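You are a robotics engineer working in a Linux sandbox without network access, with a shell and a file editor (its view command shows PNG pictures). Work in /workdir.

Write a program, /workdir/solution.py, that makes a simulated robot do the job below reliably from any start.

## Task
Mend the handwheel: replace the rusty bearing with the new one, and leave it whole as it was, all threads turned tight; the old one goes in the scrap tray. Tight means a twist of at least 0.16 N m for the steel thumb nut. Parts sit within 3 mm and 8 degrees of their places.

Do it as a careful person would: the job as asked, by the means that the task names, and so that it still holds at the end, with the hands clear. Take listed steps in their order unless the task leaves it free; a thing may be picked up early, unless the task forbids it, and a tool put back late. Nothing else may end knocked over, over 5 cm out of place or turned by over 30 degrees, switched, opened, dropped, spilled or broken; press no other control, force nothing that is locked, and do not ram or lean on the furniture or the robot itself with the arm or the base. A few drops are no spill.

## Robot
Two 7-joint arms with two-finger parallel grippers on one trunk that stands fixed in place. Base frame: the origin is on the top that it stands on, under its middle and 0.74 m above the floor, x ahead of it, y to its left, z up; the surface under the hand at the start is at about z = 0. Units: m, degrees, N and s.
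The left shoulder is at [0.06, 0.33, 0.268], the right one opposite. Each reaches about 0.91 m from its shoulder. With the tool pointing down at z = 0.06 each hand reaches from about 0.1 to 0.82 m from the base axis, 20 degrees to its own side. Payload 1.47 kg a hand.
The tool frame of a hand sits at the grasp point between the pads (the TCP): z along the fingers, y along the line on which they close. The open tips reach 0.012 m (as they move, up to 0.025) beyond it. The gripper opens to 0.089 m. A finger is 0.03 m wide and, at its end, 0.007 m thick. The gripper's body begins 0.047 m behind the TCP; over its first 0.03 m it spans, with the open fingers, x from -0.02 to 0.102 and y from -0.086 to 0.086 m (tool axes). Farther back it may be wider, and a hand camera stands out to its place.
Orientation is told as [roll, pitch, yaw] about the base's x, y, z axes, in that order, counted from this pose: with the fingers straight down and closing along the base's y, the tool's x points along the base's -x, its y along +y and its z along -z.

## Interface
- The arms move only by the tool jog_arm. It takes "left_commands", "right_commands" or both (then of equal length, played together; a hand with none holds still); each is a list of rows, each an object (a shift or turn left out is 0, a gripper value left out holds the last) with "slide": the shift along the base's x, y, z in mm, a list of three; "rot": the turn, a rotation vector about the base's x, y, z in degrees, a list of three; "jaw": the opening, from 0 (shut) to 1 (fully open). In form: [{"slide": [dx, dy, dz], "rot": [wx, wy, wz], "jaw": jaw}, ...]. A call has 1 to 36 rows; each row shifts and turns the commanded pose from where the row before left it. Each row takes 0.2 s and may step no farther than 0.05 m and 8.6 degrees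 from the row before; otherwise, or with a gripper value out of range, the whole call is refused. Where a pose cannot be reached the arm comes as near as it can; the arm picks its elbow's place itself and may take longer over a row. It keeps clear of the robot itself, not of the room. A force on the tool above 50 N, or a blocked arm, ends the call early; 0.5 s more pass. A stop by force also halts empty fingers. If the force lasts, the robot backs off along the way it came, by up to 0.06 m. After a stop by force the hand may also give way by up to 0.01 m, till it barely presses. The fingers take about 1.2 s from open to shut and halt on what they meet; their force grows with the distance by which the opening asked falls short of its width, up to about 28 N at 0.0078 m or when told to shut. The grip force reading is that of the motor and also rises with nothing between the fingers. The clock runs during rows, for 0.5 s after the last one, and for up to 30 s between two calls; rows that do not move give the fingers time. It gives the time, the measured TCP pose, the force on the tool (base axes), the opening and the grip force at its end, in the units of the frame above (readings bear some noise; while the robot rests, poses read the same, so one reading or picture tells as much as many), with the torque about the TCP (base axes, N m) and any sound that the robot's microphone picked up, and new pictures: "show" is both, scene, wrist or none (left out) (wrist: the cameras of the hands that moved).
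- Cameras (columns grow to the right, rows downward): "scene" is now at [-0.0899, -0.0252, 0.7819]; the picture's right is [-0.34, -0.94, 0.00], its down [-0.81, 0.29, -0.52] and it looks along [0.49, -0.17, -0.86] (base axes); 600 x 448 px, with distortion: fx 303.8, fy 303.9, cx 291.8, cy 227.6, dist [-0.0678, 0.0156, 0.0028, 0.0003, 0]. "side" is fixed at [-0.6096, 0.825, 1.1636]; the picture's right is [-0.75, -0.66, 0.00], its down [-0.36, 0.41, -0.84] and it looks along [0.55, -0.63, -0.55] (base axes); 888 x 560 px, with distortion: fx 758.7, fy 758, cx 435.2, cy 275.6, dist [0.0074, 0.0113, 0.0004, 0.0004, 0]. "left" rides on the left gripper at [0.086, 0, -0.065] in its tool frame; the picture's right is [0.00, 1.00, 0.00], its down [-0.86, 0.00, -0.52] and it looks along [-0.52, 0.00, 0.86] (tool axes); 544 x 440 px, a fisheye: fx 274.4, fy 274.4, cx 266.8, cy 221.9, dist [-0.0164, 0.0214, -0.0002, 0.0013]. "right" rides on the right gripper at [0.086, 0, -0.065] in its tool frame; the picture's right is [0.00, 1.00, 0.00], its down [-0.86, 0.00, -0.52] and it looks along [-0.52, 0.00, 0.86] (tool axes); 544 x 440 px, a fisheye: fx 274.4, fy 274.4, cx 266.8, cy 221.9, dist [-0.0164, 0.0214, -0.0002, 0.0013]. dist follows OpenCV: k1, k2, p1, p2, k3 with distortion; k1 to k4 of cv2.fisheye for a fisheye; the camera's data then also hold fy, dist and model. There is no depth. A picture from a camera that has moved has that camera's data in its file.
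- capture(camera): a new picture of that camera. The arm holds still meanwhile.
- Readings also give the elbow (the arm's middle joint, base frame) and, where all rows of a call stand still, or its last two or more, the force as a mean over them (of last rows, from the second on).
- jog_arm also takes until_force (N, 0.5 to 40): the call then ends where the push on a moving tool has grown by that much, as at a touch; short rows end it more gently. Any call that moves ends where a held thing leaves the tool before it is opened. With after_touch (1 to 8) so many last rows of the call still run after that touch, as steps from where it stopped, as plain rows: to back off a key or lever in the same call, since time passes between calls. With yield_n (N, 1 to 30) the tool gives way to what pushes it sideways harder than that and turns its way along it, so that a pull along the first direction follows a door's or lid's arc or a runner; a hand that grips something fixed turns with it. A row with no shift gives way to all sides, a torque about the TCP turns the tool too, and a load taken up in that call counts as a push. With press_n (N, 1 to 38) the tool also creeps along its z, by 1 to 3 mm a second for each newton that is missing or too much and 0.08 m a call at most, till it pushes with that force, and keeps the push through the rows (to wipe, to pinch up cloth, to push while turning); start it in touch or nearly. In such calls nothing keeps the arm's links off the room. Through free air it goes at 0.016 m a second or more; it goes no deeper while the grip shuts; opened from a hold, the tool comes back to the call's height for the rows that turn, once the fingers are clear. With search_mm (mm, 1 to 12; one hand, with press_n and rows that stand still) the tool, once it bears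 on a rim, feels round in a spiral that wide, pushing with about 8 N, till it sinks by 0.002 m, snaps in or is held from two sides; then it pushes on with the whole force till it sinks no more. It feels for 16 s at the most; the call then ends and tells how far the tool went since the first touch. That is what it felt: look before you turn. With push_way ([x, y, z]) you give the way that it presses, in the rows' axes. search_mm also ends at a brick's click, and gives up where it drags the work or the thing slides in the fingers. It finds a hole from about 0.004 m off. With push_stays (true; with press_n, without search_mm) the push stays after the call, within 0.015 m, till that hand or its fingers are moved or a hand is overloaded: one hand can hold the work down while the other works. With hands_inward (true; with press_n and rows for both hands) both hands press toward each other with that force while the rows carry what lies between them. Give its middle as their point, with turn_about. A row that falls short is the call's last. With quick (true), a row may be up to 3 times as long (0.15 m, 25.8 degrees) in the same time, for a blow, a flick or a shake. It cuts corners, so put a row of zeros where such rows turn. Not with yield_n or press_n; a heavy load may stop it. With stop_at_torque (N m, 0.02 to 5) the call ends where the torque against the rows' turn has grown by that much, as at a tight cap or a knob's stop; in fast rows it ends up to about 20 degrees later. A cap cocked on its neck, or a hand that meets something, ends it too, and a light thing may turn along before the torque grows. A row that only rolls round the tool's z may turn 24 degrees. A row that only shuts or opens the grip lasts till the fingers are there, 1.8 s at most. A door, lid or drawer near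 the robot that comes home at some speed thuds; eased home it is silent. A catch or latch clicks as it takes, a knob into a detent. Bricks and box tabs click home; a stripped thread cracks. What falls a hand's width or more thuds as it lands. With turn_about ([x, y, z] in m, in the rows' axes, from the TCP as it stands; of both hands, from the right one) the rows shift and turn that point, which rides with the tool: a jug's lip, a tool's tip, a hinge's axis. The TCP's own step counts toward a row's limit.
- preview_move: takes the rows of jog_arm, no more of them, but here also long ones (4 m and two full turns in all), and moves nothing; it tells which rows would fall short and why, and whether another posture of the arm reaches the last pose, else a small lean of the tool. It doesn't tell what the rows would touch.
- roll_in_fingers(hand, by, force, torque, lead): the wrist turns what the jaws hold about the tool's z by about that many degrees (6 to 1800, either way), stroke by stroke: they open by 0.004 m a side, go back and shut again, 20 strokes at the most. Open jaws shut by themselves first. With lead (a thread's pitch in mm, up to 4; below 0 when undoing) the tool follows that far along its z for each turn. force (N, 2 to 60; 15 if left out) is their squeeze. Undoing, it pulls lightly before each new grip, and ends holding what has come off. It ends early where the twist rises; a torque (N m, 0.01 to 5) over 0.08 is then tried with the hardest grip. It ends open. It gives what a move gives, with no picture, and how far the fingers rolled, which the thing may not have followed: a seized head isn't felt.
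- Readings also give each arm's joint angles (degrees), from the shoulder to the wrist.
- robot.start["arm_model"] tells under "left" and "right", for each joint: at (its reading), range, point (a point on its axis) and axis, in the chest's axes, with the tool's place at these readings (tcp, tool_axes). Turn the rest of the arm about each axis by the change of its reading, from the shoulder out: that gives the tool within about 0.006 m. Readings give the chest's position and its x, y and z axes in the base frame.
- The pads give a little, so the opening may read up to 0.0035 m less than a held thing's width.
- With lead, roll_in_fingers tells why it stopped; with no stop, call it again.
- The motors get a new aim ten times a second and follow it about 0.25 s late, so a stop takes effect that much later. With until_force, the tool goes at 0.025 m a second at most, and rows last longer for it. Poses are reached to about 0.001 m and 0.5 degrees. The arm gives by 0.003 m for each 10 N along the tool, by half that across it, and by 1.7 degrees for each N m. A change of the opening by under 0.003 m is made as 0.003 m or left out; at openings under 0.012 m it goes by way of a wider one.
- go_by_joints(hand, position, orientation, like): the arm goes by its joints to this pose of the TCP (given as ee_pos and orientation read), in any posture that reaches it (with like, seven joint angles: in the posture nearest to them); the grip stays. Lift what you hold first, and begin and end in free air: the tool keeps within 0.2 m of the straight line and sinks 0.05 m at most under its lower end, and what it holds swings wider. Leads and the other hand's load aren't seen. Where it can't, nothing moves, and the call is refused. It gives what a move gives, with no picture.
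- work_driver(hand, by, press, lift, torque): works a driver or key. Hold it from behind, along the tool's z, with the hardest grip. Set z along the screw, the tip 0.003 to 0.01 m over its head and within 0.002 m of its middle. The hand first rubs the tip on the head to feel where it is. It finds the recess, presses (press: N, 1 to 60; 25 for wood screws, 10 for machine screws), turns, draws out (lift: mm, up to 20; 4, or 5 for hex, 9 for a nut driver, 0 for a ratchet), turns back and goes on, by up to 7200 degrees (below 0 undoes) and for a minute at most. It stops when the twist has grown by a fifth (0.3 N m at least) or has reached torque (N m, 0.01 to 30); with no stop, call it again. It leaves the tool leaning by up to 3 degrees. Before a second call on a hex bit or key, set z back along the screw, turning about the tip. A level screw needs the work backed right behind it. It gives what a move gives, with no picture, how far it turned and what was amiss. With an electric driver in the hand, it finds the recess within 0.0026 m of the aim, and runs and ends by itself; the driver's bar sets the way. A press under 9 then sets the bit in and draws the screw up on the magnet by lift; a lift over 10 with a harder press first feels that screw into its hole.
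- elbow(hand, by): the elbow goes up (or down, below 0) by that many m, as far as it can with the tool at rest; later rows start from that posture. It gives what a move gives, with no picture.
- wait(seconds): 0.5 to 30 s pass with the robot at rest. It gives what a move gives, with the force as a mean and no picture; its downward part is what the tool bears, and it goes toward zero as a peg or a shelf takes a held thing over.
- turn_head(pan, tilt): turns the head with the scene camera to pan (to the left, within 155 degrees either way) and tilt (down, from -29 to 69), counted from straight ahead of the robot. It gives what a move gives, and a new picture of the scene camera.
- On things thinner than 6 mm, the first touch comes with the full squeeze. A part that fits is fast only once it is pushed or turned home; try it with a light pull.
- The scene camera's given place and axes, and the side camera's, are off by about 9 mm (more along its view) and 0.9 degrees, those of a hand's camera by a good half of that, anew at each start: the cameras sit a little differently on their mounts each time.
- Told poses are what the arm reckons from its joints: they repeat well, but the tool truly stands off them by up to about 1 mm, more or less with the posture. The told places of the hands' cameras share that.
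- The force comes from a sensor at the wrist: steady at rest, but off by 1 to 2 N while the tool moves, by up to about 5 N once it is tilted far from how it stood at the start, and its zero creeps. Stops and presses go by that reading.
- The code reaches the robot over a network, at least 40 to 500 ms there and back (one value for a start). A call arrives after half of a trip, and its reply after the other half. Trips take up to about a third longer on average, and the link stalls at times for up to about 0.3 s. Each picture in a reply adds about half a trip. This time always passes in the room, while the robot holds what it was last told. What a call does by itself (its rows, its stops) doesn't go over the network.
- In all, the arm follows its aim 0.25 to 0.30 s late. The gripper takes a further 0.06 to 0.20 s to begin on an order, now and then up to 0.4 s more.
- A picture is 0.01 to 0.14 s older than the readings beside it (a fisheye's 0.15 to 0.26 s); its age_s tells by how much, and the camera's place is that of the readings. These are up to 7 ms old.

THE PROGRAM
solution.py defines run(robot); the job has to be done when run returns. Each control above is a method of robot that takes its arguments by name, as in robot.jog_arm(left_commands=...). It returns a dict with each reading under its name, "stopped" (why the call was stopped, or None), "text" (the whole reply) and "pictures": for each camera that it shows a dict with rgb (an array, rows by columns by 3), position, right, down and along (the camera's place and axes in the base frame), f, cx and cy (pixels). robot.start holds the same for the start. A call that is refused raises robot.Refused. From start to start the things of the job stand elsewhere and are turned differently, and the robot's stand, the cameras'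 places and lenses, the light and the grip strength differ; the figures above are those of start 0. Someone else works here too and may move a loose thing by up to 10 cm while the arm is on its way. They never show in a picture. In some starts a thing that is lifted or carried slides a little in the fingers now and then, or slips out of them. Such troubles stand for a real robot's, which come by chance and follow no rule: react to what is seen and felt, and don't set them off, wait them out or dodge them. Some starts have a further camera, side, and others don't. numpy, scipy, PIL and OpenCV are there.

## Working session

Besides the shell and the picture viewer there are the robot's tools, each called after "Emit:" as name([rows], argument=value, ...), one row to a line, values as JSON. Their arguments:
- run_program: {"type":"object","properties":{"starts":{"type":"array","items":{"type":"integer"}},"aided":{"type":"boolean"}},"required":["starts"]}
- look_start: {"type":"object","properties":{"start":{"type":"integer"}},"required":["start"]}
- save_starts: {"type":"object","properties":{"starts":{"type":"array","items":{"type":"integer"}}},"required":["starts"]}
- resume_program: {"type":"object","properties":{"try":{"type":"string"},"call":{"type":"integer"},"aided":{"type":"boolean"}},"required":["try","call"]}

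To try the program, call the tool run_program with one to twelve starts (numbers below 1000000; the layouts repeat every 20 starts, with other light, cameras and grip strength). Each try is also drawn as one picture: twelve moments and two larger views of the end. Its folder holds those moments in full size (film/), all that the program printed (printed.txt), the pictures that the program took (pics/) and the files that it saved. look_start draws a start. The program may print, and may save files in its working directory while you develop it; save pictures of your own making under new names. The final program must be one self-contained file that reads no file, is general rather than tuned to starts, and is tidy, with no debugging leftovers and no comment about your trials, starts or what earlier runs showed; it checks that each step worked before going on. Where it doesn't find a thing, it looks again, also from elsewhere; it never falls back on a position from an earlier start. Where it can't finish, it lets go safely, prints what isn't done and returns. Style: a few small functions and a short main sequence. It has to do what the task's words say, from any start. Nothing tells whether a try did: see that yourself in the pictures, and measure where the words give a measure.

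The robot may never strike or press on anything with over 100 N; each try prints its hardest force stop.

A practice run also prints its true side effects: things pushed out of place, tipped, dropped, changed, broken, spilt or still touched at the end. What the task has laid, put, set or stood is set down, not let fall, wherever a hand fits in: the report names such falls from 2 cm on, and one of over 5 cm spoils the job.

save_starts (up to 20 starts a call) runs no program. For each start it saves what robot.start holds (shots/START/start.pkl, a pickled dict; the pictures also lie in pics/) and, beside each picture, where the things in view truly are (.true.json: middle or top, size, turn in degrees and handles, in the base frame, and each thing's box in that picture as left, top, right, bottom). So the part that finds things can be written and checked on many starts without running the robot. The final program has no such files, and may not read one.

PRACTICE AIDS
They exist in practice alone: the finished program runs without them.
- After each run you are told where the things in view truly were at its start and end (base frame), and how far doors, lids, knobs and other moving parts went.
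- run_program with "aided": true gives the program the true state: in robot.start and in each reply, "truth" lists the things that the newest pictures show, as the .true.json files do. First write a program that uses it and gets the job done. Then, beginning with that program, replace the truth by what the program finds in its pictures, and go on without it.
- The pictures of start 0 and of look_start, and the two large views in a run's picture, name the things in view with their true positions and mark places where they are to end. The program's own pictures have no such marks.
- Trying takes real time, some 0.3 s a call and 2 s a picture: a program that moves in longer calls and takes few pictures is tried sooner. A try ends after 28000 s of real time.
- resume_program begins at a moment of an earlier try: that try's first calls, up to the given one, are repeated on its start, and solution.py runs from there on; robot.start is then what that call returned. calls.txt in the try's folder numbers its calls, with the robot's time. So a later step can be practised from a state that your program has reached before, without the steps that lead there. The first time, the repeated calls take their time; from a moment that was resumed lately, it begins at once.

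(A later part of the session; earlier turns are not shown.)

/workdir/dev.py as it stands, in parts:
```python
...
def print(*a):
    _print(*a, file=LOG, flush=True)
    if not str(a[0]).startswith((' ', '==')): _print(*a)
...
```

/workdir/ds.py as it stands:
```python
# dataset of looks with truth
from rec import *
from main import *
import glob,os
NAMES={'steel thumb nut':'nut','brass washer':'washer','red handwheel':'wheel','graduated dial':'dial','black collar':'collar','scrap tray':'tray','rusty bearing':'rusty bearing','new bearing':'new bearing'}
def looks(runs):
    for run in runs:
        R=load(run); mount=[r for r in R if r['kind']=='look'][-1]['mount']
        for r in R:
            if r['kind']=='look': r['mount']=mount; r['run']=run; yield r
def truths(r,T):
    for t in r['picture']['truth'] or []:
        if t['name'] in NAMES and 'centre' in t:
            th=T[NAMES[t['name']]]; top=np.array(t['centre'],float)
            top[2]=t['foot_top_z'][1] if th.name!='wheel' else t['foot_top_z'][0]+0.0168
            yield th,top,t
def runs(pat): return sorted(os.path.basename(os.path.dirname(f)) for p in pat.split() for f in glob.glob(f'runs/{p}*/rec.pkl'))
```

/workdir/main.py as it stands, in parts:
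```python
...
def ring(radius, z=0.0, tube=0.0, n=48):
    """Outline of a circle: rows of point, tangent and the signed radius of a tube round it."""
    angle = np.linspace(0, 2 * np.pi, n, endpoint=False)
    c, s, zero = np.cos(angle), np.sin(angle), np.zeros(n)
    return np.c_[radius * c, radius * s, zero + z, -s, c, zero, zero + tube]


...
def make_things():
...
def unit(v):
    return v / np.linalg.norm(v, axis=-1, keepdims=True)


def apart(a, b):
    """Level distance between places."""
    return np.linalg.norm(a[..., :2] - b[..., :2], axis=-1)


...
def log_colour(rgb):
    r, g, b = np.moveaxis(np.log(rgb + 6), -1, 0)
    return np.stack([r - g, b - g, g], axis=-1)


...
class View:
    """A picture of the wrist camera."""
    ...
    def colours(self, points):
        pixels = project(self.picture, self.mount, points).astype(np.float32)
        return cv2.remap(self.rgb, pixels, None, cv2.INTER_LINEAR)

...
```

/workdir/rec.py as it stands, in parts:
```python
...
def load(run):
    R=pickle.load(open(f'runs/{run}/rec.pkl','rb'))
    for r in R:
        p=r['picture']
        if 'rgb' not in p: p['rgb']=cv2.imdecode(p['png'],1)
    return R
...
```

Emit:
run_program(starts=[54,55,56,57,58,59,60,61,62,63,64,65], aided=true)

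```text
start 54: the program ran to its end; ended at 621 s after 388 calls; force stops 0; side effects: none; picture: runs/033_start54/film.png
truly, at the start (base frame, m): new bearing middle [0.129, -0.178, 0.007], turned -120.0 degrees; graduated dial middle [0.132, 0.02, 0.086], turned -90.0 degrees; red handwheel middle [0.132, 0.02, 0.13], turned -90.0 degrees; brass washer middle [0.132, 0.02, 0.125], turned -90.0 degrees; steel thumb nut middle [0.132, 0.02, 0.136], turned -90.0 degrees; rusty bearing middle [0.132, 0.02, 0.057], turned -90.0 degrees; scrap tray top [0.302, -0.17, 0.004], turned 90.0 degrees; handwheel leaflet middle [0.48, -0.009, 0.133], turned -94.0 degrees; scrap tray middle [0.302, -0.17, 0.012], turned -90.0 degrees
truly, at the end (base frame, m): new bearing middle [0.132, 0.02, 0.057], turned 156.0 degrees; graduated dial middle [0.132, 0.02, 0.086], turned -91.0 degrees; red handwheel middle [0.132, 0.02, 0.13], turned -90.0 degrees; brass washer middle [0.133, 0.02, 0.125], turned -89.0 degrees; steel thumb nut middle [0.132, 0.02, 0.136], turned -44.0 degrees; rusty bearing middle [0.303, -0.17, 0.011], turned 73.0 degrees; scrap tray top [0.302, -0.17, 0.004], turned 90.0 degrees; scrap tray middle [0.302, -0.17, 0.012], turned -90.0 degrees; handwheel leaflet middle [0.48, -0.009, 0.133], turned -94.0 degrees
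Trying again: the hand did not get to [ 0.138 -0.174  0.068].

start 55: the program ran to its end; ended at 612 s after 382 calls; force stops 0; side effects: none; picture: runs/033_start55/film.png
truly, at the start (base frame, m): new bearing middle [0.339, 0.042, 0.007], turned 160.0 degrees; graduated dial middle [0.232, 0.12, 0.086], turned -90.0 degrees; red handwheel middle [0.232, 0.12, 0.13], turned -90.0 degrees; brass washer middle [0.232, 0.12, 0.125], turned -90.0 degrees; steel thumb nut middle [0.232, 0.12, 0.136], turned -90.0 degrees; rusty bearing middle [0.232, 0.12, 0.057], turned -90.0 degrees; scrap tray top [0.22, -0.091, 0.004], turned -24.0 degrees; handwheel leaflet middle [0.538, 0.019, 0.133], turned -79.0 degrees
truly, at the end (base frame, m): new bearing middle [0.232, 0.12, 0.057], turned -52.0 degrees; graduated dial middle [0.232, 0.12, 0.086], turned -88.0 degrees; red handwheel middle [0.232, 0.12, 0.13], turned -90.0 degrees; brass washer middle [0.233, 0.12, 0.125], turned -58.0 degrees; steel thumb nut middle [0.232, 0.12, 0.136], turned -41.0 degrees; rusty bearing middle [0.221, -0.091, 0.011], turned -49.0 degrees; scrap tray top [0.22, -0.091, 0.004], turned -24.0 degrees; scrap tray middle [0.22, -0.091, 0.012], turned 156.0 degrees; handwheel leaflet middle [0.538, 0.019, 0.133], turned -79.0 degrees

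start 56: the program ran to its end; ended at 811 s after 521 calls; force stops 0; side effects: none; picture: runs/033_start56/film.png
truly, at the start (base frame, m): new bearing middle [0.228, -0.106, 0.007], turned 142.0 degrees; graduated dial middle [0.282, 0.07, 0.086], turned -90.0 degrees; red handwheel middle [0.282, 0.07, 0.13], turned -90.0 degrees; brass washer middle [0.282, 0.07, 0.125], turned -90.0 degrees; steel thumb nut middle [0.282, 0.07, 0.136], turned -90.0 degrees; rusty bearing middle [0.282, 0.07, 0.057], turned -90.0 degrees; scrap tray top [0.452, -0.12, 0.004], turned 90.0 degrees; scrap tray middle [0.452, -0.12, 0.012], turned -90.0 degrees; handwheel leaflet middle [0.595, 0.181, 0.133], turned -82.0 degrees
truly, at the end (base frame, m): new bearing middle [0.282, 0.07, 0.057], turned 177.0 degrees; graduated dial middle [0.282, 0.07, 0.086], turned -91.0 degrees; red handwheel middle [0.282, 0.07, 0.13], turned -89.0 degrees; brass washer middle [0.329, 0.286, 0.003], turned -147.0 degrees; steel thumb nut middle [0.32, -0.13, 0.009], turned -128.0 degrees; rusty bearing middle [0.454, -0.12, 0.011], turned 60.0 degrees; scrap tray top [0.452, -0.12, 0.004], turned 90.0 degrees; handwheel leaflet middle [0.595, 0.181, 0.133], turned -82.0 degrees; short spacer middle [0.332, 0.445, 0.012], turned -90.0 degrees; brass gear middle [0.242, 0.46, 0.012], turned -90.0 degrees
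Stopped: the washer is not where it seems to be. Not done: put on the washer, start the nut, tighten the nut, inspect the handwheel.

start 57: the program ran to its end; ended at 717 s after 399 calls; force stops 0; side effects: none; picture: runs/033_start57/film.png
truly, at the start (base frame, m): new bearing middle [0.338, -0.041, 0.007], turned 91.0 degrees; graduated dial middle [0.282, 0.07, 0.086], turned -90.0 degrees; red handwheel middle [0.282, 0.07, 0.13], turned -90.0 degrees; brass washer middle [0.282, 0.07, 0.125], turned -90.0 degrees; steel thumb nut middle [0.282, 0.07, 0.136], turned -90.0 degrees; rusty bearing middle [0.282, 0.07, 0.057], turned -90.0 degrees; scrap tray top [0.452, -0.12, 0.004], turned 90.0 degrees; scrap tray middle [0.452, -0.12, 0.012], turned -90.0 degrees; handwheel leaflet middle [0.586, 0.186, 0.133], turned -104.0 degrees
truly, at the end (base frame, m): new bearing middle [0.282, 0.07, 0.057], turned -99.0 degrees; graduated dial middle [0.282, 0.07, 0.086], turned -91.0 degrees; red handwheel middle [0.282, 0.07, 0.13], turned -90.0 degrees; brass washer middle [0.282, 0.07, 0.125], turned -105.0 degrees; steel thumb nut middle [0.282, 0.07, 0.136], turned -49.0 degrees; rusty bearing middle [0.452, -0.12, 0.011], turned 59.0 degrees; scrap tray top [0.452, -0.12, 0.004], turned 90.0 degrees; handwheel leaflet middle [0.586, 0.186, 0.133], turned -104.0 degrees; scrap tray middle [0.452, -0.12, 0.012], turned -90.0 degrees
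Trying again: the fingers missed the collar.

start 58: the program ran to its end; ended at 268 s after 175 calls; force stops 0; side effects: none; picture: runs/033_start58/film.png
truly, at the start (base frame, m): new bearing middle [0.324, -0.06, 0.007], turned 106.0 degrees; graduated dial middle [0.232, -0.13, 0.086], turned -90.0 degrees; red handwheel middle [0.232, -0.13, 0.13], turned -90.0 degrees; brass washer middle [0.232, -0.13, 0.125], turned -90.0 degrees; steel thumb nut middle [0.232, -0.13, 0.136], turned -90.0 degrees; rusty bearing middle [0.232, -0.13, 0.057], turned -90.0 degrees; scrap tray top [0.31, -0.261, 0.004], turned -78.0 degrees; handwheel leaflet middle [0.533, -0.059, 0.133], turned -88.0 degrees; scrap tray middle [0.31, -0.261, 0.012], turned 102.0 degrees; short spacer middle [0.282, 0.245, 0.012], turned -90.0 degrees
truly, at the end (base frame, m): new bearing middle [0.324, -0.06, 0.007], turned 106.0 degrees; graduated dial middle [0.232, -0.13, 0.086], turned -90.0 degrees; red handwheel middle [0.222, -0.141, 0.154], turned -83.0 degrees; brass washer middle [0.221, 0.049, 0.003], turned -79.0 degrees; steel thumb nut middle [0.299, 0.051, 0.009], turned -152.0 degrees; scrap tray top [0.31, -0.261, 0.004], turned -78.0 degrees; black knurled nut middle [0.407, 0.47, 0.009], turned 90.0 degrees; cream gear middle [0.387, 0.35, 0.009], turned -90.0 degrees; gearbox leaflet middle [0.58, 0.55, 0.133], turned -90.0 degrees; steel gear middle [0.277, 0.335, 0.012], turned -90.0 degrees; bridge plate middle [0.337, 0.57, 0.005], turned -88.0 degrees; short spacer middle [0.282, 0.245, 0.012], turned -90.0 degrees; black gear middle [0.187, 0.345, 0.021], turned -90.0 degrees; brass gear middle [0.192, 0.26, 0.012], turned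 -90.0 degrees
Trying again: the wheel slipped out of the fingers.
Stopped: the wheel is nowhere to be seen. Not done: take off the wheel, take off the dial, take off the collar, scrap the rusty bearing, put on the new bearing, put on the collar, put on the dial, put on the wheel, put on the washer, start the nut, tighten the nut, inspect the handwheel.

start 59: the program ran to its end; ended at 708 s after 376 calls; force stops 0; side effects: none; picture: runs/033_start59/film.png
truly, at the start (base frame, m): new bearing middle [0.283, -0.035, 0.007], turned 108.0 degrees; graduated dial middle [0.282, 0.07, 0.086], turned -90.0 degrees; red handwheel middle [0.282, 0.07, 0.13], turned -90.0 degrees; brass washer middle [0.282, 0.07, 0.125], turned -90.0 degrees; steel thumb nut middle [0.282, 0.07, 0.136], turned -90.0 degrees; rusty bearing middle [0.282, 0.07, 0.057], turned -90.0 degrees; scrap tray top [0.452, -0.12, 0.004], turned 90.0 degrees; scrap tray middle [0.452, -0.12, 0.012], turned -90.0 degrees; handwheel leaflet middle [0.515, 0.183, 0.133], turned -100.0 degrees
truly, at the end (base frame, m): new bearing middle [0.282, 0.07, 0.057], turned 72.0 degrees; graduated dial middle [0.282, 0.07, 0.086], turned -93.0 degrees; red handwheel middle [0.282, 0.07, 0.13], turned -90.0 degrees; brass washer middle [0.282, 0.069, 0.125], turned -119.0 degrees; steel thumb nut middle [0.282, 0.07, 0.136], turned -61.0 degrees; rusty bearing middle [0.452, -0.12, 0.011], turned -105.0 degrees; scrap tray top [0.452, -0.12, 0.004], turned 90.0 degrees; handwheel leaflet middle [0.515, 0.183, 0.133], turned -100.0 degrees; scrap tray middle [0.452, -0.12, 0.012], turned -90.0 degrees

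start 60: the program ran to its end; ended at 645 s after 373 calls; force stops 0; side effects: none; picture: runs/033_start60/film.png
truly, at the start (base frame, m): new bearing middle [0.209, -0.346, 0.007], turned 44.0 degrees; graduated dial middle [0.282, -0.13, 0.086], turned -90.0 degrees; red handwheel middle [0.282, -0.13, 0.13], turned -90.0 degrees; brass washer middle [0.282, -0.13, 0.125], turned -90.0 degrees; steel thumb nut middle [0.282, -0.13, 0.136], turned -90.0 degrees; rusty bearing middle [0.282, -0.13, 0.057], turned -90.0 degrees; scrap tray top [0.452, -0.32, 0.004], turned 90.0 degrees; handwheel leaflet middle [0.617, -0.057, 0.133], turned -91.0 degrees; scrap tray middle [0.452, -0.32, 0.012], turned -90.0 degrees; short spacer middle [0.332, 0.245, 0.012], turned -90.0 degrees
truly, at the end (base frame, m): new bearing middle [0.282, -0.13, 0.057], turned 28.0 degrees; graduated dial middle [0.282, -0.13, 0.086], turned -88.0 degrees; red handwheel middle [0.282, -0.13, 0.13], turned -89.0 degrees; brass washer middle [0.283, -0.13, 0.125], turned -89.0 degrees; steel thumb nut middle [0.282, -0.13, 0.136], turned -57.0 degrees; rusty bearing middle [0.453, -0.321, 0.011], turned 51.0 degrees; scrap tray top [0.452, -0.32, 0.004], turned 90.0 degrees; scrap tray middle [0.452, -0.32, 0.012], turned -90.0 degrees; handwheel leaflet middle [0.617, -0.057, 0.133], turned -91.0 degrees

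start 61: the program ran to its end; ended at 595 s after 321 calls; force stops 0; side effects: none; picture: runs/033_start61/film.png
truly, at the start (base frame, m): new bearing middle [0.222, -0.287, 0.007], turned -160.0 degrees; graduated dial middle [0.232, -0.08, 0.086], turned -90.0 degrees; red handwheel middle [0.232, -0.08, 0.13], turned -90.0 degrees; brass washer middle [0.232, -0.08, 0.125], turned -90.0 degrees; steel thumb nut middle [0.232, -0.08, 0.136], turned -90.0 degrees; rusty bearing middle [0.232, -0.08, 0.057], turned -90.0 degrees; scrap tray top [0.402, -0.27, 0.004], turned 90.0 degrees; handwheel leaflet middle [0.583, -0.143, 0.133], turned -93.0 degrees; scrap tray middle [0.402, -0.27, 0.012], turned -90.0 degrees
truly, at the end (base frame, m): new bearing middle [0.232, -0.08, 0.057], turned -168.0 degrees; black collar middle [0.3, -0.191, 0.006], turned -57.0 degrees; graduated dial middle [0.38, -0.11, 0.01], turned -164.0 degrees; red handwheel middle [0.401, 0.19, 0.034], turned 68.0 degrees; brass washer middle [0.38, 0.029, 0.003], turned -140.0 degrees; steel thumb nut middle [0.32, 0.09, 0.009], turned -163.0 degrees; rusty bearing middle [0.403, -0.27, 0.011], turned 67.0 degrees; scrap tray top [0.402, -0.27, 0.004], turned 90.0 degrees; scrap tray middle [0.402, -0.27, 0.012], turned -90.0 degrees; handwheel leaflet middle [0.583, -0.143, 0.133], turned -93.0 degrees
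Stopped: the collar is not where it seems to be. Not done: put on the collar, put on the dial, put on the wheel, put on the washer, start the nut, tighten the nut, inspect the handwheel.

start 62: the program ran to its end; ended at 823 s after 539 calls; force stops 0; side effects: none; picture: runs/033_start62/film.png
truly, at the start (base frame, m): new bearing middle [0.364, -0.016, 0.007], turned 108.0 degrees; graduated dial middle [0.282, 0.07, 0.086], turned -90.0 degrees; red handwheel middle [0.282, 0.07, 0.13], turned -90.0 degrees; brass washer middle [0.282, 0.07, 0.125], turned -90.0 degrees; steel thumb nut middle [0.282, 0.07, 0.136], turned -90.0 degrees; rusty bearing middle [0.282, 0.07, 0.057], turned -90.0 degrees; scrap tray top [0.452, -0.12, 0.004], turned 90.0 degrees; handwheel leaflet middle [0.548, 0.182, 0.133], turned -89.0 degrees; scrap tray middle [0.452, -0.12, 0.012], turned -90.0 degrees; short spacer middle [0.332, 0.445, 0.012], turned -90.0 degrees; brass gear middle [0.242, 0.46, 0.012], turned -90.0 degrees
truly, at the end (base frame, m): new bearing middle [0.282, 0.07, 0.057], turned 92.0 degrees; graduated dial middle [0.282, 0.07, 0.086], turned -88.0 degrees; red handwheel middle [0.18, -0.05, 0.034], turned 3.0 degrees; brass washer middle [0.304, -0.004, 0.006], turned 82.0 degrees; steel thumb nut middle [0.281, -0.11, 0.009], turned -177.0 degrees; rusty bearing middle [0.453, -0.12, 0.011], turned 31.0 degrees; scrap tray top [0.452, -0.12, 0.004], turned 90.0 degrees; scrap tray middle [0.452, -0.12, 0.012], turned -90.0 degrees; handwheel leaflet middle [0.548, 0.182, 0.133], turned -89.0 degrees
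Trying again: the wheel slipped out of the fingers.
Trying again: the washer slipped out of the fingers.
Trying again: the hand finds no room round the washer.
Trying again: the hand finds no room round the washer.
Trying again: the hand finds no room round the washer.
Trying again: the hand finds no room round the washer.
Trying again: the hand finds no room round the washer.
Trying again: the hand finds no room round the washer.
Trying again: the hand finds no room round the washer.
Trying again: the hand finds no room round the washer.
Trying again: the hand finds no room round the washer.
Trying again: the hand finds no room round the washer.
Trying again: the hand finds no room round the washer.
Stopped: the washer keeps getting away. Not done: put on the washer, start the nut, tighten the nut, inspect the handwheel.

start 63: the program ran to its end; ended at 749 s after 398 calls; force stops 0; side effects: none; picture: runs/033_start63/film.png
truly, at the start (base frame, m): new bearing middle [0.267, 0.02, 0.007], turned -111.0 degrees; graduated dial middle [0.232, 0.12, 0.086], turned -90.0 degrees; red handwheel middle [0.232, 0.12, 0.13], turned -90.0 degrees; brass washer middle [0.232, 0.12, 0.125], turned -90.0 degrees; steel thumb nut middle [0.232, 0.12, 0.136], turned -90.0 degrees; rusty bearing middle [0.232, 0.12, 0.057], turned -90.0 degrees; scrap tray top [0.171, -0.125, 0.004], turned -2.0 degrees; handwheel leaflet middle [0.473, 0.061, 0.133], turned -95.0 degrees; scrap tray middle [0.171, -0.125, 0.012], turned 178.0 degrees; short spacer middle [0.282, 0.495, 0.012], turned -90.0 degrees
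truly, at the end (base frame, m): new bearing middle [0.232, 0.12, 0.057], turned 40.0 degrees; graduated dial middle [0.232, 0.12, 0.086], turned -92.0 degrees; red handwheel middle [0.232, 0.12, 0.13], turned -90.0 degrees; brass washer middle [0.232, 0.12, 0.125], turned -89.0 degrees; steel thumb nut middle [0.232, 0.12, 0.136], turned -43.0 degrees; rusty bearing middle [0.172, -0.126, 0.011], turned -25.0 degrees; scrap tray top [0.171, -0.125, 0.004], turned -2.0 degrees; handwheel leaflet middle [0.473, 0.061, 0.133], turned -95.0 degrees; scrap tray middle [0.171, -0.125, 0.012], turned 178.0 degrees
Trying again: the collar slipped out of the fingers.

start 64: the program ran to its end; ended at 640 s after 391 calls; force stops 0; side effects: none; picture: runs/033_start64/film.png
truly, at the start (base frame, m): new bearing middle [0.092, -0.037, 0.007], turned -113.0 degrees; graduated dial middle [0.232, 0.12, 0.086], turned -90.0 degrees; red handwheel middle [0.232, 0.12, 0.13], turned -90.0 degrees; brass washer middle [0.232, 0.12, 0.125], turned -90.0 degrees; steel thumb nut middle [0.232, 0.12, 0.136], turned -90.0 degrees; rusty bearing middle [0.232, 0.12, 0.057], turned -90.0 degrees; scrap tray top [0.257, -0.097, 0.004], turned 34.0 degrees; handwheel leaflet middle [0.482, 0.126, 0.133], turned -85.0 degrees; scrap tray middle [0.257, -0.097, 0.012], turned -146.0 degrees
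truly, at the end (base frame, m): new bearing middle [0.232, 0.12, 0.057], turned -58.0 degrees; graduated dial middle [0.232, 0.12, 0.086], turned -83.0 degrees; red handwheel middle [0.232, 0.12, 0.13], turned -90.0 degrees; brass washer middle [0.233, 0.12, 0.125], turned -88.0 degrees; steel thumb nut middle [0.232, 0.12, 0.136], turned -43.0 degrees; rusty bearing middle [0.257, -0.098, 0.011], turned 16.0 degrees; scrap tray top [0.257, -0.097, 0.004], turned 34.0 degrees; handwheel leaflet middle [0.482, 0.126, 0.133], turned -85.0 degrees; scrap tray middle [0.257, -0.097, 0.012], turned -146.0 degrees
Trying again: the dial slipped out of the fingers.

start 65: the program ran to its end; ended at 658 s after 405 calls; force stops 0; side effects: none; picture: runs/033_start65/film.png
truly, at the start (base frame, m): new bearing middle [0.297, -0.096, 0.007], turned 38.0 degrees; graduated dial middle [0.232, -0.03, 0.086], turned -90.0 degrees; red handwheel middle [0.232, -0.03, 0.13], turned -90.0 degrees; brass washer middle [0.232, -0.03, 0.125], turned -90.0 degrees; steel thumb nut middle [0.232, -0.03, 0.136], turned -90.0 degrees; rusty bearing middle [0.232, -0.03, 0.057], turned -90.0 degrees; scrap tray top [0.402, -0.22, 0.004], turned 90.0 degrees; scrap tray middle [0.402, -0.22, 0.012], turned -90.0 degrees; handwheel leaflet middle [0.573, -0.137, 0.133], turned -91.0 degrees
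truly, at the end (base frame, m): new bearing middle [0.232, -0.03, 0.057], turned 72.0 degrees; graduated dial middle [0.232, -0.03, 0.086], turned -89.0 degrees; red handwheel middle [0.232, -0.03, 0.13], turned -90.0 degrees; brass washer middle [0.232, -0.03, 0.125], turned -137.0 degrees; steel thumb nut middle [0.232, -0.03, 0.136], turned -57.0 degrees; rusty bearing middle [0.403, -0.22, 0.011], turned 54.0 degrees; scrap tray top [0.402, -0.22, 0.004], turned 90.0 degrees; scrap tray middle [0.402, -0.22, 0.012], turned -90.0 degrees; handwheel leaflet middle [0.573, -0.137, 0.133], turned -91.0 degrees
Trying again: the collar slipped out of the fingers.
Trying again: the washer slipped out of the fingers.
```

```bash
cd /workdir && for r in 56 61; do echo "#### $r"; tac runs/033_start$r/log.txt | grep -v "^  #" | head -75 | tac | head -34 | cut -c1-190; done
```

```text
#### 56
 SPOT washer 0.56 [0.3775 0.2275 0.005 ] TRUE [0.379, 0.23, 0.003] yaw -147.0 tilt 0 z [0.0, 0.005]
 SPOT washer 0.51 [0.3825 0.23   0.013 ] TRUE [0.379, 0.23, 0.003] yaw -147.0 tilt 0 z [0.0, 0.005]
== free washer
== drag washer
 PLAN washer [0.3867 0.2258 0.04  ] yaw 225 swing 63 0.6s
 LOCATE washer #363 [0.3525 0.2575 0.005 ] -> [0.3522 0.2572 0.005 ] -58.0 m1.00 TRUE [0.353, 0.257, 0.003] yaw -147.0 tilt 0 z [0.0, 0.005]
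 PLAN washer [0.3522 0.2572 0.005 ] yaw 136 swing -30 0.3s
 LOCATE washer #368 [0.3522 0.2572 0.005 ] -> [0.3535 0.2573 0.005 ] -58.0 m0.75 TRUE [0.353, 0.257, 0.003] yaw -147.0 tilt 0 z [0.0, 0.005]
 LOCATE washer #370 [0.3535 0.2573 0.005 ] -> [0.3533 0.2568 0.005 ] -58.0 m0.60 TRUE [0.353, 0.257, 0.003] yaw -147.0 tilt 0 z [0.0, 0.005]
== search washer
 LOCATE washer #370 [0.355  0.2575 0.005 ] -> [0.3532 0.2569 0.005 ] -58.0 m0.59 TRUE [0.353, 0.257, 0.003] yaw -147.0 tilt 0 z [0.0, 0.005]
 LOCATE washer #374 [0.3525 0.2575 0.005 ] -> [0.3524 0.2571 0.005 ] -58.0 m1.00 TRUE [0.353, 0.257, 0.003] yaw -147.0 tilt 0 z [0.0, 0.005]
 PLAN washer [0.3524 0.2571 0.005 ] yaw 136 swing -30 0.3s
 LOCATE washer #379 [0.3524 0.2571 0.005 ] -> [0.3535 0.2571 0.005 ] -58.0 m0.73 TRUE [0.353, 0.257, 0.003] yaw -147.0 tilt 0 z [0.0, 0.005]
 LOCATE washer #381 [0.3535 0.2571 0.005 ] -> [0.353 0.257 0.005] -58.0 m0.36 TRUE [0.353, 0.257, 0.003] yaw -147.0 tilt 0 z [0.0, 0.005]
== search washer
 LOCATE washer #381 [0.355 0.255 0.005] -> [0.353 0.257 0.005] -58.0 m0.36 TRUE [0.353, 0.257, 0.003] yaw -147.0 tilt 0 z [0.0, 0.005]
 LOCATE washer #385 [0.3525 0.2575 0.005 ] -> [0.3523 0.2575 0.005 ] -58.0 m1.00 TRUE [0.353, 0.257, 0.003] yaw -147.0 tilt 0 z [0.0, 0.005]
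 PLAN washer [0.3523 0.2575 0.005 ] yaw 136 swing -30 0.4s
 LOCATE washer #390 [0.3523 0.2575 0.005 ] -> [0.3533 0.2571 0.005 ] -58.0 m0.45 TRUE [0.353, 0.257, 0.003] yaw -147.0 tilt 0 z [0.0, 0.005]
== search washer
 LOCATE washer #390 [ 0.145 -0.06   0.005] -> [ 0.1377 -0.0694  0.005 ] -58.0 m0.05 TRUE [0.353, 0.257, 0.003] yaw -147.0 tilt 0 z [0.0, 0.005]
 LOCATE washer #394 [ 0.4425 -0.16    0.005 ] -> [ 0.4336 -0.1529  0.005 ] -58.0 m0.06 TRUE [0.353, 0.257, 0.003] yaw -147.0 tilt 0 z [0.0, 0.005]
 LOCATE washer #398 [0.2225 0.0275 0.005 ] -> [0.2147 0.0287 0.005 ] -58.0 m0.09 TRUE [0.353, 0.257, 0.003] yaw -147.0 tilt 0 z [0.0, 0.005]
 LOCATE washer #401 [ 0.4775 -0.1575  0.005 ] -> [ 0.4748 -0.1568  0.005 ] -58.0 m0.25 TRUE [0.353, 0.257, 0.003] yaw -147.0 tilt 0 z [0.0, 0.005]
 LOCATE washer #404 [ 0.48  -0.155  0.005] -> [ 0.476  -0.1553  0.005 ] -58.0 m0.24 TRUE [0.353, 0.257, 0.003] yaw -147.0 tilt 0 z [0.0, 0.005]
 LOCATE washer #407 [ 0.425 -0.14   0.005] -> [ 0.4216 -0.1368  0.005 ] -58.0 m0.48 TRUE [0.353, 0.257, 0.003] yaw -147.0 tilt 0 z [0.0, 0.005]
 LOCATE washer #410 [ 0.425  -0.0975  0.005 ] -> [ 0.4196 -0.1058  0.005 ] -58.0 m0.37 TRUE [0.353, 0.257, 0.003] yaw -147.0 tilt 0 z [0.0, 0.005]
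 LOCATE washer #413 [ 0.435  -0.1475  0.005 ] -> [ 0.428  -0.1562  0.005 ] -58.0 m0.13 TRUE [0.353, 0.257, 0.003] yaw -147.0 tilt 0 z [0.0, 0.005]
 LOCATE washer #416 [ 0.4375 -0.0925  0.005 ] -> [ 0.4335 -0.0817  0.005 ] -58.0 m0.42 TRUE [0.353, 0.257, 0.003] yaw -147.0 tilt 0 z [0.0, 0.005]
 LOCATE washer #419 [0.345  0.1925 0.005 ] -> [0.3474 0.1849 0.005 ] -58.0 m0.11 TRUE [0.353, 0.257, 0.003] yaw -147.0 tilt 0 z [0.0, 0.005]
 LOCATE washer #423 [ 0.425 -0.145  0.005] -> [ 0.4231 -0.1444  0.005 ] -58.0 m0.30 TRUE [0.353, 0.257, 0.003] yaw -147.0 tilt 0 z [0.0, 0.005]
 LOCATE washer #427 [ 0.425 -0.11   0.005] -> [ 0.4248 -0.1197  0.005 ] -58.0 m0.30 TRUE [0.353, 0.257, 0.003] yaw -147.0 tilt 0 z [0.0, 0.005]
 LOCATE washer #431 [ 0.425 -0.11   0.005] -> [ 0.4237 -0.1202  0.005 ] -58.0 m0.34 TRUE [0.353, 0.257, 0.003] yaw -147.0 tilt 0 z [0.0, 0.005]
#### 61
 LOCATE tray #186 [ 0.4025 -0.27    0.024 ] -> [ 0.4011 -0.2698  0.024 ] -89.8 m1.00 TRUE [0.402, -0.27, 0.012] yaw -90.0 tilt 0 z [0.0, 0.024]
== search rusty bearing  
 LOCATE rusty bearing #186 [ 0.4025 -0.27    0.018 ] -> [ 0.4023 -0.2697  0.018 ] 156.9 m0.97 TRUE [0.403, -0.27, 0.011] yaw 67.0 tilt 0 z [0.004, 0.018]
== reach new bearing 
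 PLAN new bearing [ 0.2216 -0.288   0.014 ] yaw 30 swing -75 0.3s
 LOCATE new bearing #192 [ 0.2216 -0.288   0.014 ] -> [ 0.2219 -0.2876  0.014 ] 0.0 m1.00 TRUE [0.222, -0.287, 0.007] yaw -160.0 tilt 0 z [0.0, 0.014]
 LOCATE new bearing #194 [ 0.2219 -0.2876  0.014 ] -> [ 0.2223 -0.2873  0.014 ] 0.0 m0.99 TRUE [0.222, -0.287, 0.007] yaw -160.0 tilt 0 z [0.0, 0.014]
== lift new bearing
== mount new bearing
 PLAN new bearing [ 0.2318 -0.0801  0.064 ] yaw 23 swing -90 0.5s
 GRIP new bearing #203 point [ 1.1  0.  17.5] fit [ 0.9  0.  18.1] 0.0  lean 30.2 -> 30.2 m0.82 top [ 0.2323 -0.0799  0.1944] TRUE [0.231, -0.08, 0.188] yaw -167.0 tilt 0 z [0.181, 0.195] OF
 GRIP new bearing #205 point [ 0.9  0.  18.1] fit [ 0.9 -0.  17.3] 0.0  lean 30.2 -> 30.2 m0.83 top [ 0.232  -0.0805  0.1649] TRUE [0.231, -0.081, 0.158] yaw -167.0 tilt 0 z [0.151, 0.165] O
== reach collar 
 PLAN collar [ 0.3001 -0.1907  0.012 ] yaw 145 swing 30 0.4s
 LOCATE collar #214 [ 0.3001 -0.1907  0.012 ] -> [ 0.3006 -0.1905  0.012 ] 32.3 m0.99 TRUE [0.3, -0.191, 0.006] yaw -57.0 tilt 0 z [0.0, 0.012]
 LOCATE collar #216 [ 0.3006 -0.1905  0.012 ] -> [ 0.2996 -0.1905  0.012 ] 32.3 m0.62 TRUE [0.3, -0.191, 0.006] yaw -57.0 tilt 0 z [0.0, 0.012]
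== search collar
 LOCATE collar #216 [ 0.305  -0.2125  0.012 ] -> [ 0.3069 -0.2007  0.012 ] 32.3 m0.01 TRUE [0.3, -0.191, 0.006] yaw -57.0 tilt 0 z [0.0, 0.012]
 LOCATE collar #220 [ 0.3    -0.1925  0.012 ] -> [ 0.3003 -0.1916  0.012 ] 32.3 m1.00 TRUE [0.3, -0.191, 0.006] yaw -57.0 tilt 0 z [0.0, 0.012]
 PLAN collar [ 0.3003 -0.1916  0.012 ] yaw 145 swing 30 0.5s
 LOCATE collar #225 [ 0.3003 -0.1916  0.012 ] -> [ 0.3004 -0.1909  0.012 ] 32.3 m0.99 TRUE [0.3, -0.191, 0.006] yaw -57.0 tilt 0 z [0.0, 0.012]
 LOCATE collar #227 [ 0.3004 -0.1909  0.012 ] -> [ 0.2995 -0.1904  0.012 ] 32.3 m0.62 TRUE [0.3, -0.191, 0.006] yaw -57.0 tilt 0 z [0.0, 0.012]
== search collar
 LOCATE collar #227 [ 0.3075 -0.21    0.012 ] -> [ 0.3102 -0.1987  0.012 ] 32.3 m-0.05 TRUE [0.3, -0.191, 0.006] yaw -57.0 tilt 0 z [0.0, 0.012]
 LOCATE collar #231 [ 0.3   -0.19   0.012] -> [ 0.3006 -0.1918  0.012 ] 32.3 m1.00 TRUE [0.3, -0.191, 0.006] yaw -57.0 tilt 0 z [0.0, 0.012]
 PLAN collar [ 0.3006 -0.1918  0.012 ] yaw 145 swing 30 0.4s
 LOCATE collar #236 [ 0.3006 -0.1918  0.012 ] -> [ 0.3002 -0.1908  0.012 ] 32.3 m0.99 TRUE [0.3, -0.191, 0.006] yaw -57.0 tilt 0 z [0.0, 0.012]
 LOCATE collar #238 [ 0.3002 -0.1908  0.012 ] -> [ 0.2995 -0.1906  0.012 ] 32.3 m0.61 TRUE [0.3, -0.191, 0.006] yaw -57.0 tilt 0 z [0.0, 0.012]
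== search collar
 LOCATE collar #238 [ 0.305  -0.1925  0.012 ] -> [ 0.2996 -0.1907  0.012 ] 32.3 m0.61 TRUE [0.3, -0.191, 0.006] yaw -57.0 tilt 0 z [0.0, 0.012]
 LOCATE collar #242 [ 0.3    -0.1925  0.012 ] -> [ 0.3001 -0.1919  0.012 ] 32.3 m1.00 TRUE [0.3, -0.191, 0.006] yaw -57.0 tilt 0 z [0.0, 0.012]
 PLAN collar [ 0.3001 -0.1919  0.012 ] yaw 145 swing 30 0.4s
 LOCATE collar #247 [ 0.3001 -0.1919  0.012 ] -> [ 0.3001 -0.1911  0.012 ] 32.3 m0.98 TRUE [0.3, -0.191, 0.006] yaw -57.0 tilt 0 z [0.0, 0.012]
 LOCATE collar #249 [ 0.3001 -0.1911  0.012 ] -> [ 0.2995 -0.1905  0.012 ] 32.3 m0.65 TRUE [0.3, -0.191, 0.006] yaw -57.0 tilt 0 z [0.0, 0.012]
```

```bash
cd /workdir && cat t18.py; grep -n "LOCATE washer" runs/033_start56/log.txt | head -5 | cut -c1-170; python t18.py 033_start56 368 370 381 390 && cp v/a.png v/a1.png && python t18.py 033_start61 214 216
```

```text
from ds import *
import sys
R=load(sys.argv[1]); ims=[]
for n in map(int,sys.argv[2:]):
    r=pic(R,n); ims.append(r['picture']['rgb'])
tile(ims,min(3,len(ims)))
302: LOCATE washer #281 [0.3801 0.2297 0.005 ] -> [0.3797 0.2301 0.005 ] -58.0 m0.04 TRUE [0.379, 0.23, 0.003] yaw -147.0 tilt 0 z [0.0, 0.005]
304: LOCATE washer #281 [0.385  0.2225 0.005 ] -> [0.3797 0.23   0.005 ] -58.0 m0.04 TRUE [0.379, 0.23, 0.003] yaw -147.0 tilt 0 z [0.0, 0.005]
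307: LOCATE washer #285 [0.38  0.23  0.005] -> [0.3791 0.2303 0.005 ] -58.0 m1.00 TRUE [0.379, 0.23, 0.003] yaw -147.0 tilt 0 z [0.0, 0.005]
311: LOCATE washer #290 [0.3791 0.2303 0.005 ] -> [0.3799 0.2302 0.005 ] -58.0 m0.42 TRUE [0.379, 0.23, 0.003] yaw -147.0 tilt 0 z [0.0, 0.005]
313: LOCATE washer #290 [0.1925 0.0125 0.005 ] -> [0.1869 0.0151 0.005 ] -58.0 m0.06 TRUE [0.379, 0.23, 0.003] yaw -147.0 tilt 0 z [0.0, 0.005]
```

View /workdir/v/a1.png

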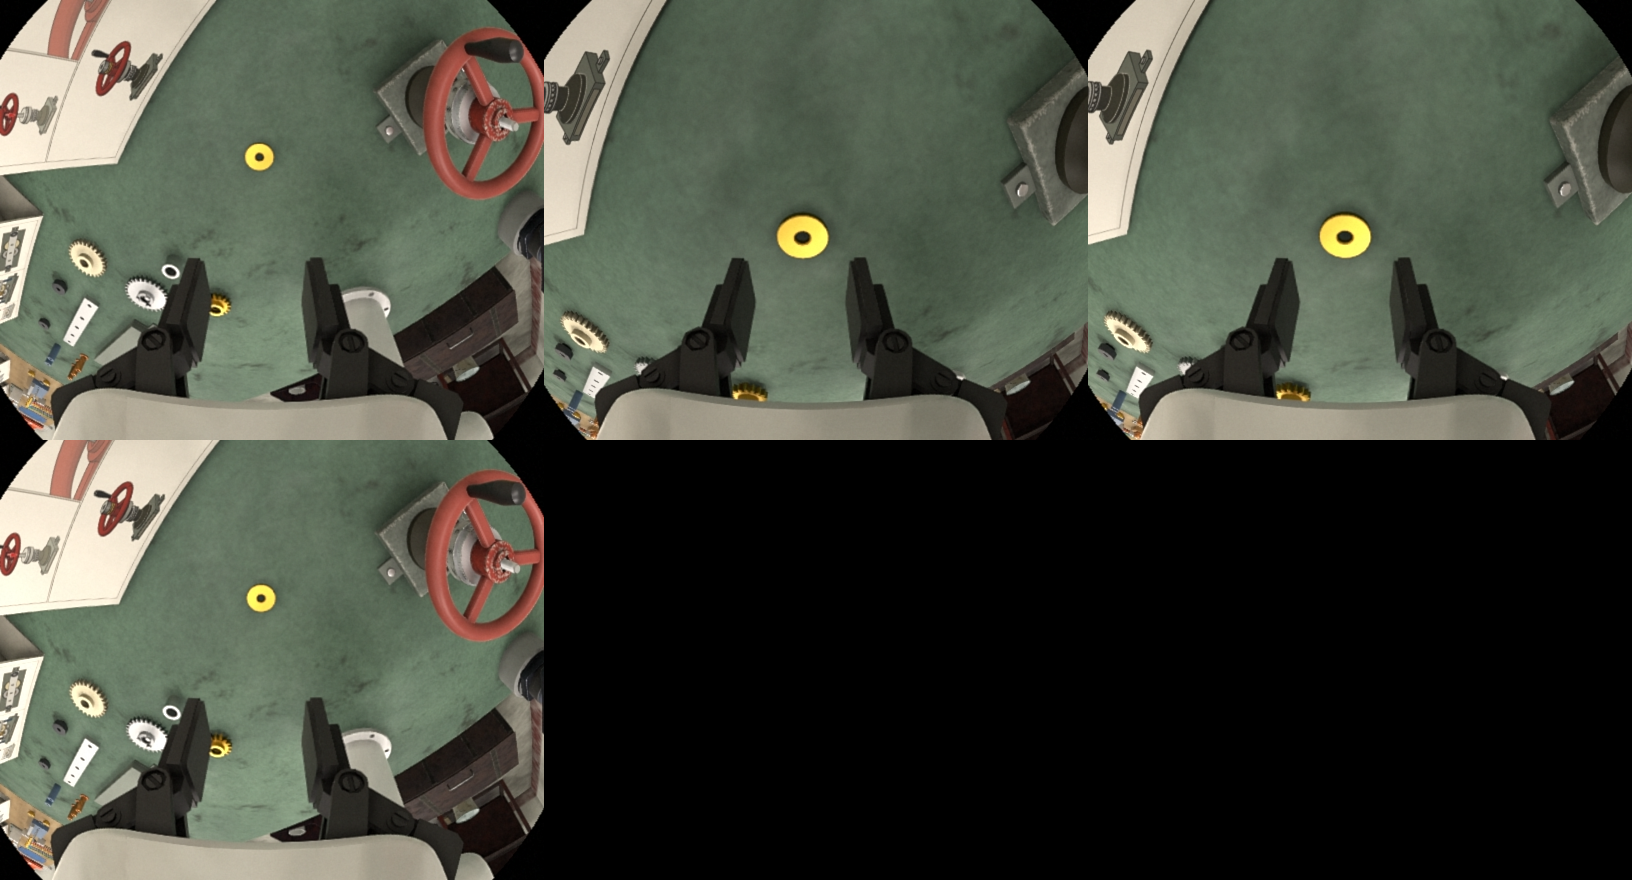

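View /workdir/v/a.png

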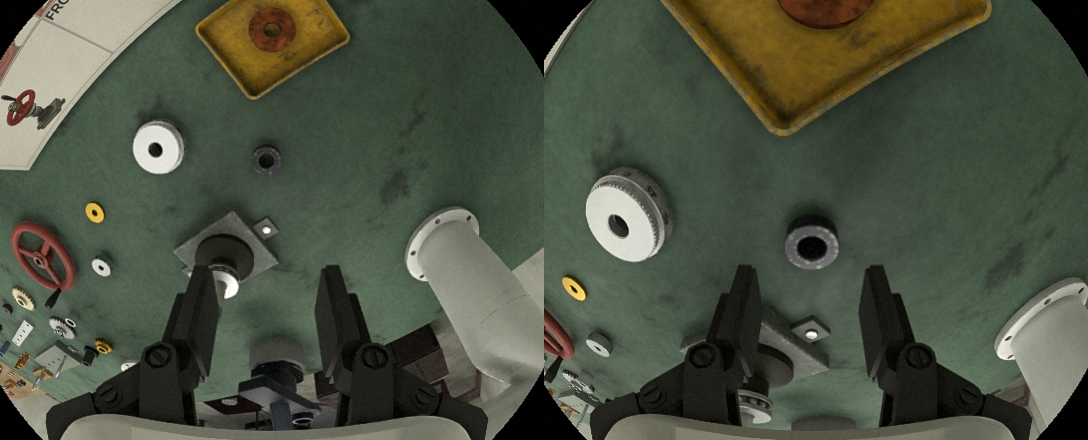

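```bash
cd /workdir && cat ds.py; cat rec.py | head -40; ls -d runs/0{14,17,18,23,24,25,26,33}_* | wc -l; nproc; free -g | head -2
```

```text
# dataset of looks with truth
from rec import *
from main import *
import glob,os
NAMES={'steel thumb nut':'nut','brass washer':'washer','red handwheel':'wheel','graduated dial':'dial','black collar':'collar','scrap tray':'tray','rusty bearing':'rusty bearing','new bearing':'new bearing'}
def looks(runs):
    for run in runs:
        R=load(run); mount=[r for r in R if r['kind']=='look'][-1]['mount']
        for r in R:
            if r['kind']=='look': r['mount']=mount; r['run']=run; yield r
def truths(r,T):
    for t in r['picture']['truth'] or []:
        if t['name'] in NAMES and 'centre' in t:
            th=T[NAMES[t['name']]]; top=np.array(t['centre'],float)
            top[2]=t['foot_top_z'][1] if th.name!='wheel' else t['foot_top_z'][0]+0.0168
            yield th,top,t
def runs(pat): return sorted(os.path.basename(os.path.dirname(f)) for p in pat.split() for f in glob.glob(f'runs/{p}*/rec.pkl'))
import pickle,cv2,numpy as np
def load(run):
    R=pickle.load(open(f'runs/{run}/rec.pkl','rb'))
    for r in R:
        p=r['picture']
        if 'rgb' not in p: p['rgb']=cv2.imdecode(p['png'],1)
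    return R
def pic(R,n):
    return next(r for r in R if r['picture']['n']==n)
def tile(ims,cols,out='v/a.png'):
    ims=list(ims)
    while len(ims)%cols: ims.append(np.zeros_like(ims[0]))
    cv2.imwrite(out,np.vstack([np.hstack(ims[i:i+cols]) for i in range(0,len(ims),cols)])[...,::-1])
75
2
               total        used        free      shared  buff/cache   available
Mem:               3           0           3           0           0           3
```

```bash
cd /workdir && cat > t30.py <<'E'
# patches round every locate result, with labels, for trying acceptance scores
from ds import *
import sys
out=[]
for run in runs('014 017 018 023 024 025 026 033'):
    R=load(run); T={t.name:t for t in make_things()}; mount=[r for r in R if r['kind']=='look'][-1]['mount']
    V={}
    for r in R:
        if r['kind']!='locate' or not T[r['name']].round: continue
        th=T[r['name']]; n=r['picture']['n']
        if n not in V: V={n:View(r['picture'],mount)}
        v=V[n]; m,top,_=r['result']
        tr=[(tp,t) for t_,tp,t in truths(r,T) if t_ is th]
        err=apart(tr[0][0],top) if tr else np.nan; tilt=tr[0][1]['tilt'] if tr else np.nan; dz=tr[0][0][2]-top[2] if tr else np.nan
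        face=np.stack([top+ring(q)[:,:3] for q in np.linspace(*th.face,6)[1:-1]])
        beside=ring(th.beside)[None,:,:3]; beside[beside@(v.eye-top)>0,2]-=th.height
        def edge(o):
            pts=top+o[:,:3]; rays=pts-v.eye; ac=unit(np.cross(o[:,3:6],rays)); st=1.5*np.linalg.norm(rays,axis=-1,keepdims=True)/v.picture['f']
            return np.stack([v.colours((pts+s*ac*st)[None])[0] for s in (1,-1)])
        out.append(dict(run=run,n=n,name=th.name,m=m,err=err,tilt=tilt,dz=dz,dist=np.linalg.norm(top-v.eye),table=v.table,prior=np.linalg.norm(r['top']-top),
            face=v.colours(face),beside=v.colours(top+beside),outer=edge(ring(th.face[1])),inner=edge(ring(th.face[0],n=24)),top=top))
pickle.dump(out,open('patches.pkl','wb')); print(len(out))
E
time python t30.py
```

```text
Traceback (most recent call last):
  File "/workdir/t30.py", line 12, in <module>
    v=V[n]; m,top,_=r['result']
            ^^^^^^^
ValueError: not enough values to unpack (expected 3, got 2)

real	0m0.891s
user	0m0.978s
sys	0m0.099s
```

```bash
cd /workdir && sed -i "s/m,top,_=r\['result'\]/res=r['result']; top=next(x for x in res if np.shape(x)==(3,)); m=v.match(th,top)/" t30.py && time python t30.py && cat > t31.py <<'E'
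from ds import *
P=pickle.load(open('patches.pkl','rb')); T={t.name:t for t in make_things()}
for p in P:
    flat=p['tilt']<5 or p['tilt']>175
    p['good']=p['err']<0.004 and flat and abs(p['dz'])<0.004
    p['bad']=not(p['err']<0.012)
    p['off']=np.median(log_colour(p['face']).reshape(-1,3),axis=0)-p['table']
    p['boff']=np.median(log_colour(p['beside']).reshape(-1,3),axis=0)-p['table']
    eo=np.linalg.norm(p['outer'][0]-p['outer'][1],axis=-1); ei=np.linalg.norm(p['inner'][0]-p['inner'][1],axis=-1)
    p['eo']=np.percentile(eo,25); p['ei']=np.percentile(ei,25)
if __name__=='__main__':
  for name in T:
    G=[p for p in P if p['name']==name and p['good']]; B=[p for p in P if p['name']==name and p['bad']]
    if not G: continue
    print(name,len(G),len(B)); 
    print('  match good',np.percentile([p['m'] for p in G],[0,1,5,25]).round(2),' bad',np.sort([p['m'] for p in B])[-6:].round(2))
    for k in 'eo','ei': print('  ',k,'good',np.percentile([p[k] for p in G],[0,1,5,25,50]).round(0),' bad',np.sort([p[k] for p in B])[-6:].round(0))
    print('  off lo',np.percentile([p['off'] for p in G],[0,2],axis=0).round(2).tolist(),'hi',np.percentile([p['off'] for p in G],[98,100],axis=0).round(2).tolist(), T[name].colour)
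    for p in sorted(G,key=lambda p:p['m'])[:6]: print('     ',p['run'],p['n'],'m%.2f d%.2f'%(p['m'],p['dist']),p['off'].round(2),p['boff'].round(2),np.median(p['face'].reshape(-1,3),axis=0).round(),'%.0f %.0f'%(p['eo'],p['ei']))
E
python t31.py
```

```text
Traceback (most recent call last):
  File "/workdir/t30.py", line 12, in <module>
    v=V[n]; res=r['result']; top=next(x for x in res if np.shape(x)==(3,)); m=v.match(th,top)
                                                 ^^^
TypeError: 'NoneType' object is not iterable

real	0m0.910s
user	0m0.965s
sys	0m0.131s
python3.13: can't open file '/workdir/t31.py': [Errno 2] No such file or directory
```

```bash
cd /workdir && sed -i "s/runs('014 017/runs('017/; s/if r\['kind'\]!='locate' or/if r['kind']!='locate' or r['result'] is None or/" t30.py && time python t30.py; cat > t31.py <<'E'
from ds import *
P=pickle.load(open('patches.pkl','rb')); T={t.name:t for t in make_things()}
for p in P:
    flat=p['tilt']<5 or p['tilt']>175
    p['good']=p['err']<0.004 and flat and abs(p['dz'])<0.004
    p['bad']=p['err']>0.012
    p['off']=np.median(log_colour(p['face']).reshape(-1,3),axis=0)-p['table']
    p['boff']=np.median(log_colour(p['beside']).reshape(-1,3),axis=0)-p['table']
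    eo=np.linalg.norm(p['outer'][0]-p['outer'][1],axis=-1); ei=np.linalg.norm(p['inner'][0]-p['inner'][1],axis=-1)
    p['eo']=np.percentile(eo,25); p['ei']=np.percentile(ei,25)
if __name__=='__main__':
  for name in T:
    G=[p for p in P if p['name']==name and p['good']]; B=[p for p in P if p['name']==name and p['bad']]
    if not G: continue
    print(name,len(G),len(B)); 
    print('  match good',np.percentile([p['m'] for p in G],[0,1,5,25]).round(2),' bad',np.sort([p['m'] for p in B])[-6:].round(2))
    for k in 'eo','ei': print('  ',k,'good',np.percentile([p[k] for p in G],[0,1,5,25,50]).round(0),' bad',np.sort([p[k] for p in B])[-6:].round(0))
    print('  off lo',np.percentile([p['off'] for p in G],[0,2],axis=0).round(2).tolist(),'hi',np.percentile([p['off'] for p in G],[98,100],axis=0).round(2).tolist(), T[name].colour)
    for p in sorted(G,key=lambda p:p['m'])[:5]: print('     ',p['run'],p['n'],'m%.2f d%.2f'%(p['m'],p['dist']),p['off'].round(2),p['boff'].round(2),np.median(p['face'].reshape(-1,3),axis=0).round(),'%.0f %.0f'%(p['eo'],p['ei']))
E
python t31.py
```

```text
Traceback (most recent call last):
  File "/workdir/t30.py", line 6, in <module>
    R=load(run); T={t.name:t for t in make_things()}; mount=[r for r in R if r['kind']=='look'][-1]['mount']
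                                                            ~~~~~~~~~~~~~~~~~~~~~~~~~~~~~~~~~~~^^^^
IndexError: list index out of range

real	0m26.303s
user	0m25.526s
sys	0m0.673s
Traceback (most recent call last):
  File "/workdir/t31.py", line 2, in <module>
    P=pickle.load(open('patches.pkl','rb')); T={t.name:t for t in make_things()}
                  ~~~~^^^^^^^^^^^^^^^^^^^^
FileNotFoundError: [Errno 2] No such file or directory: 'patches.pkl'
```

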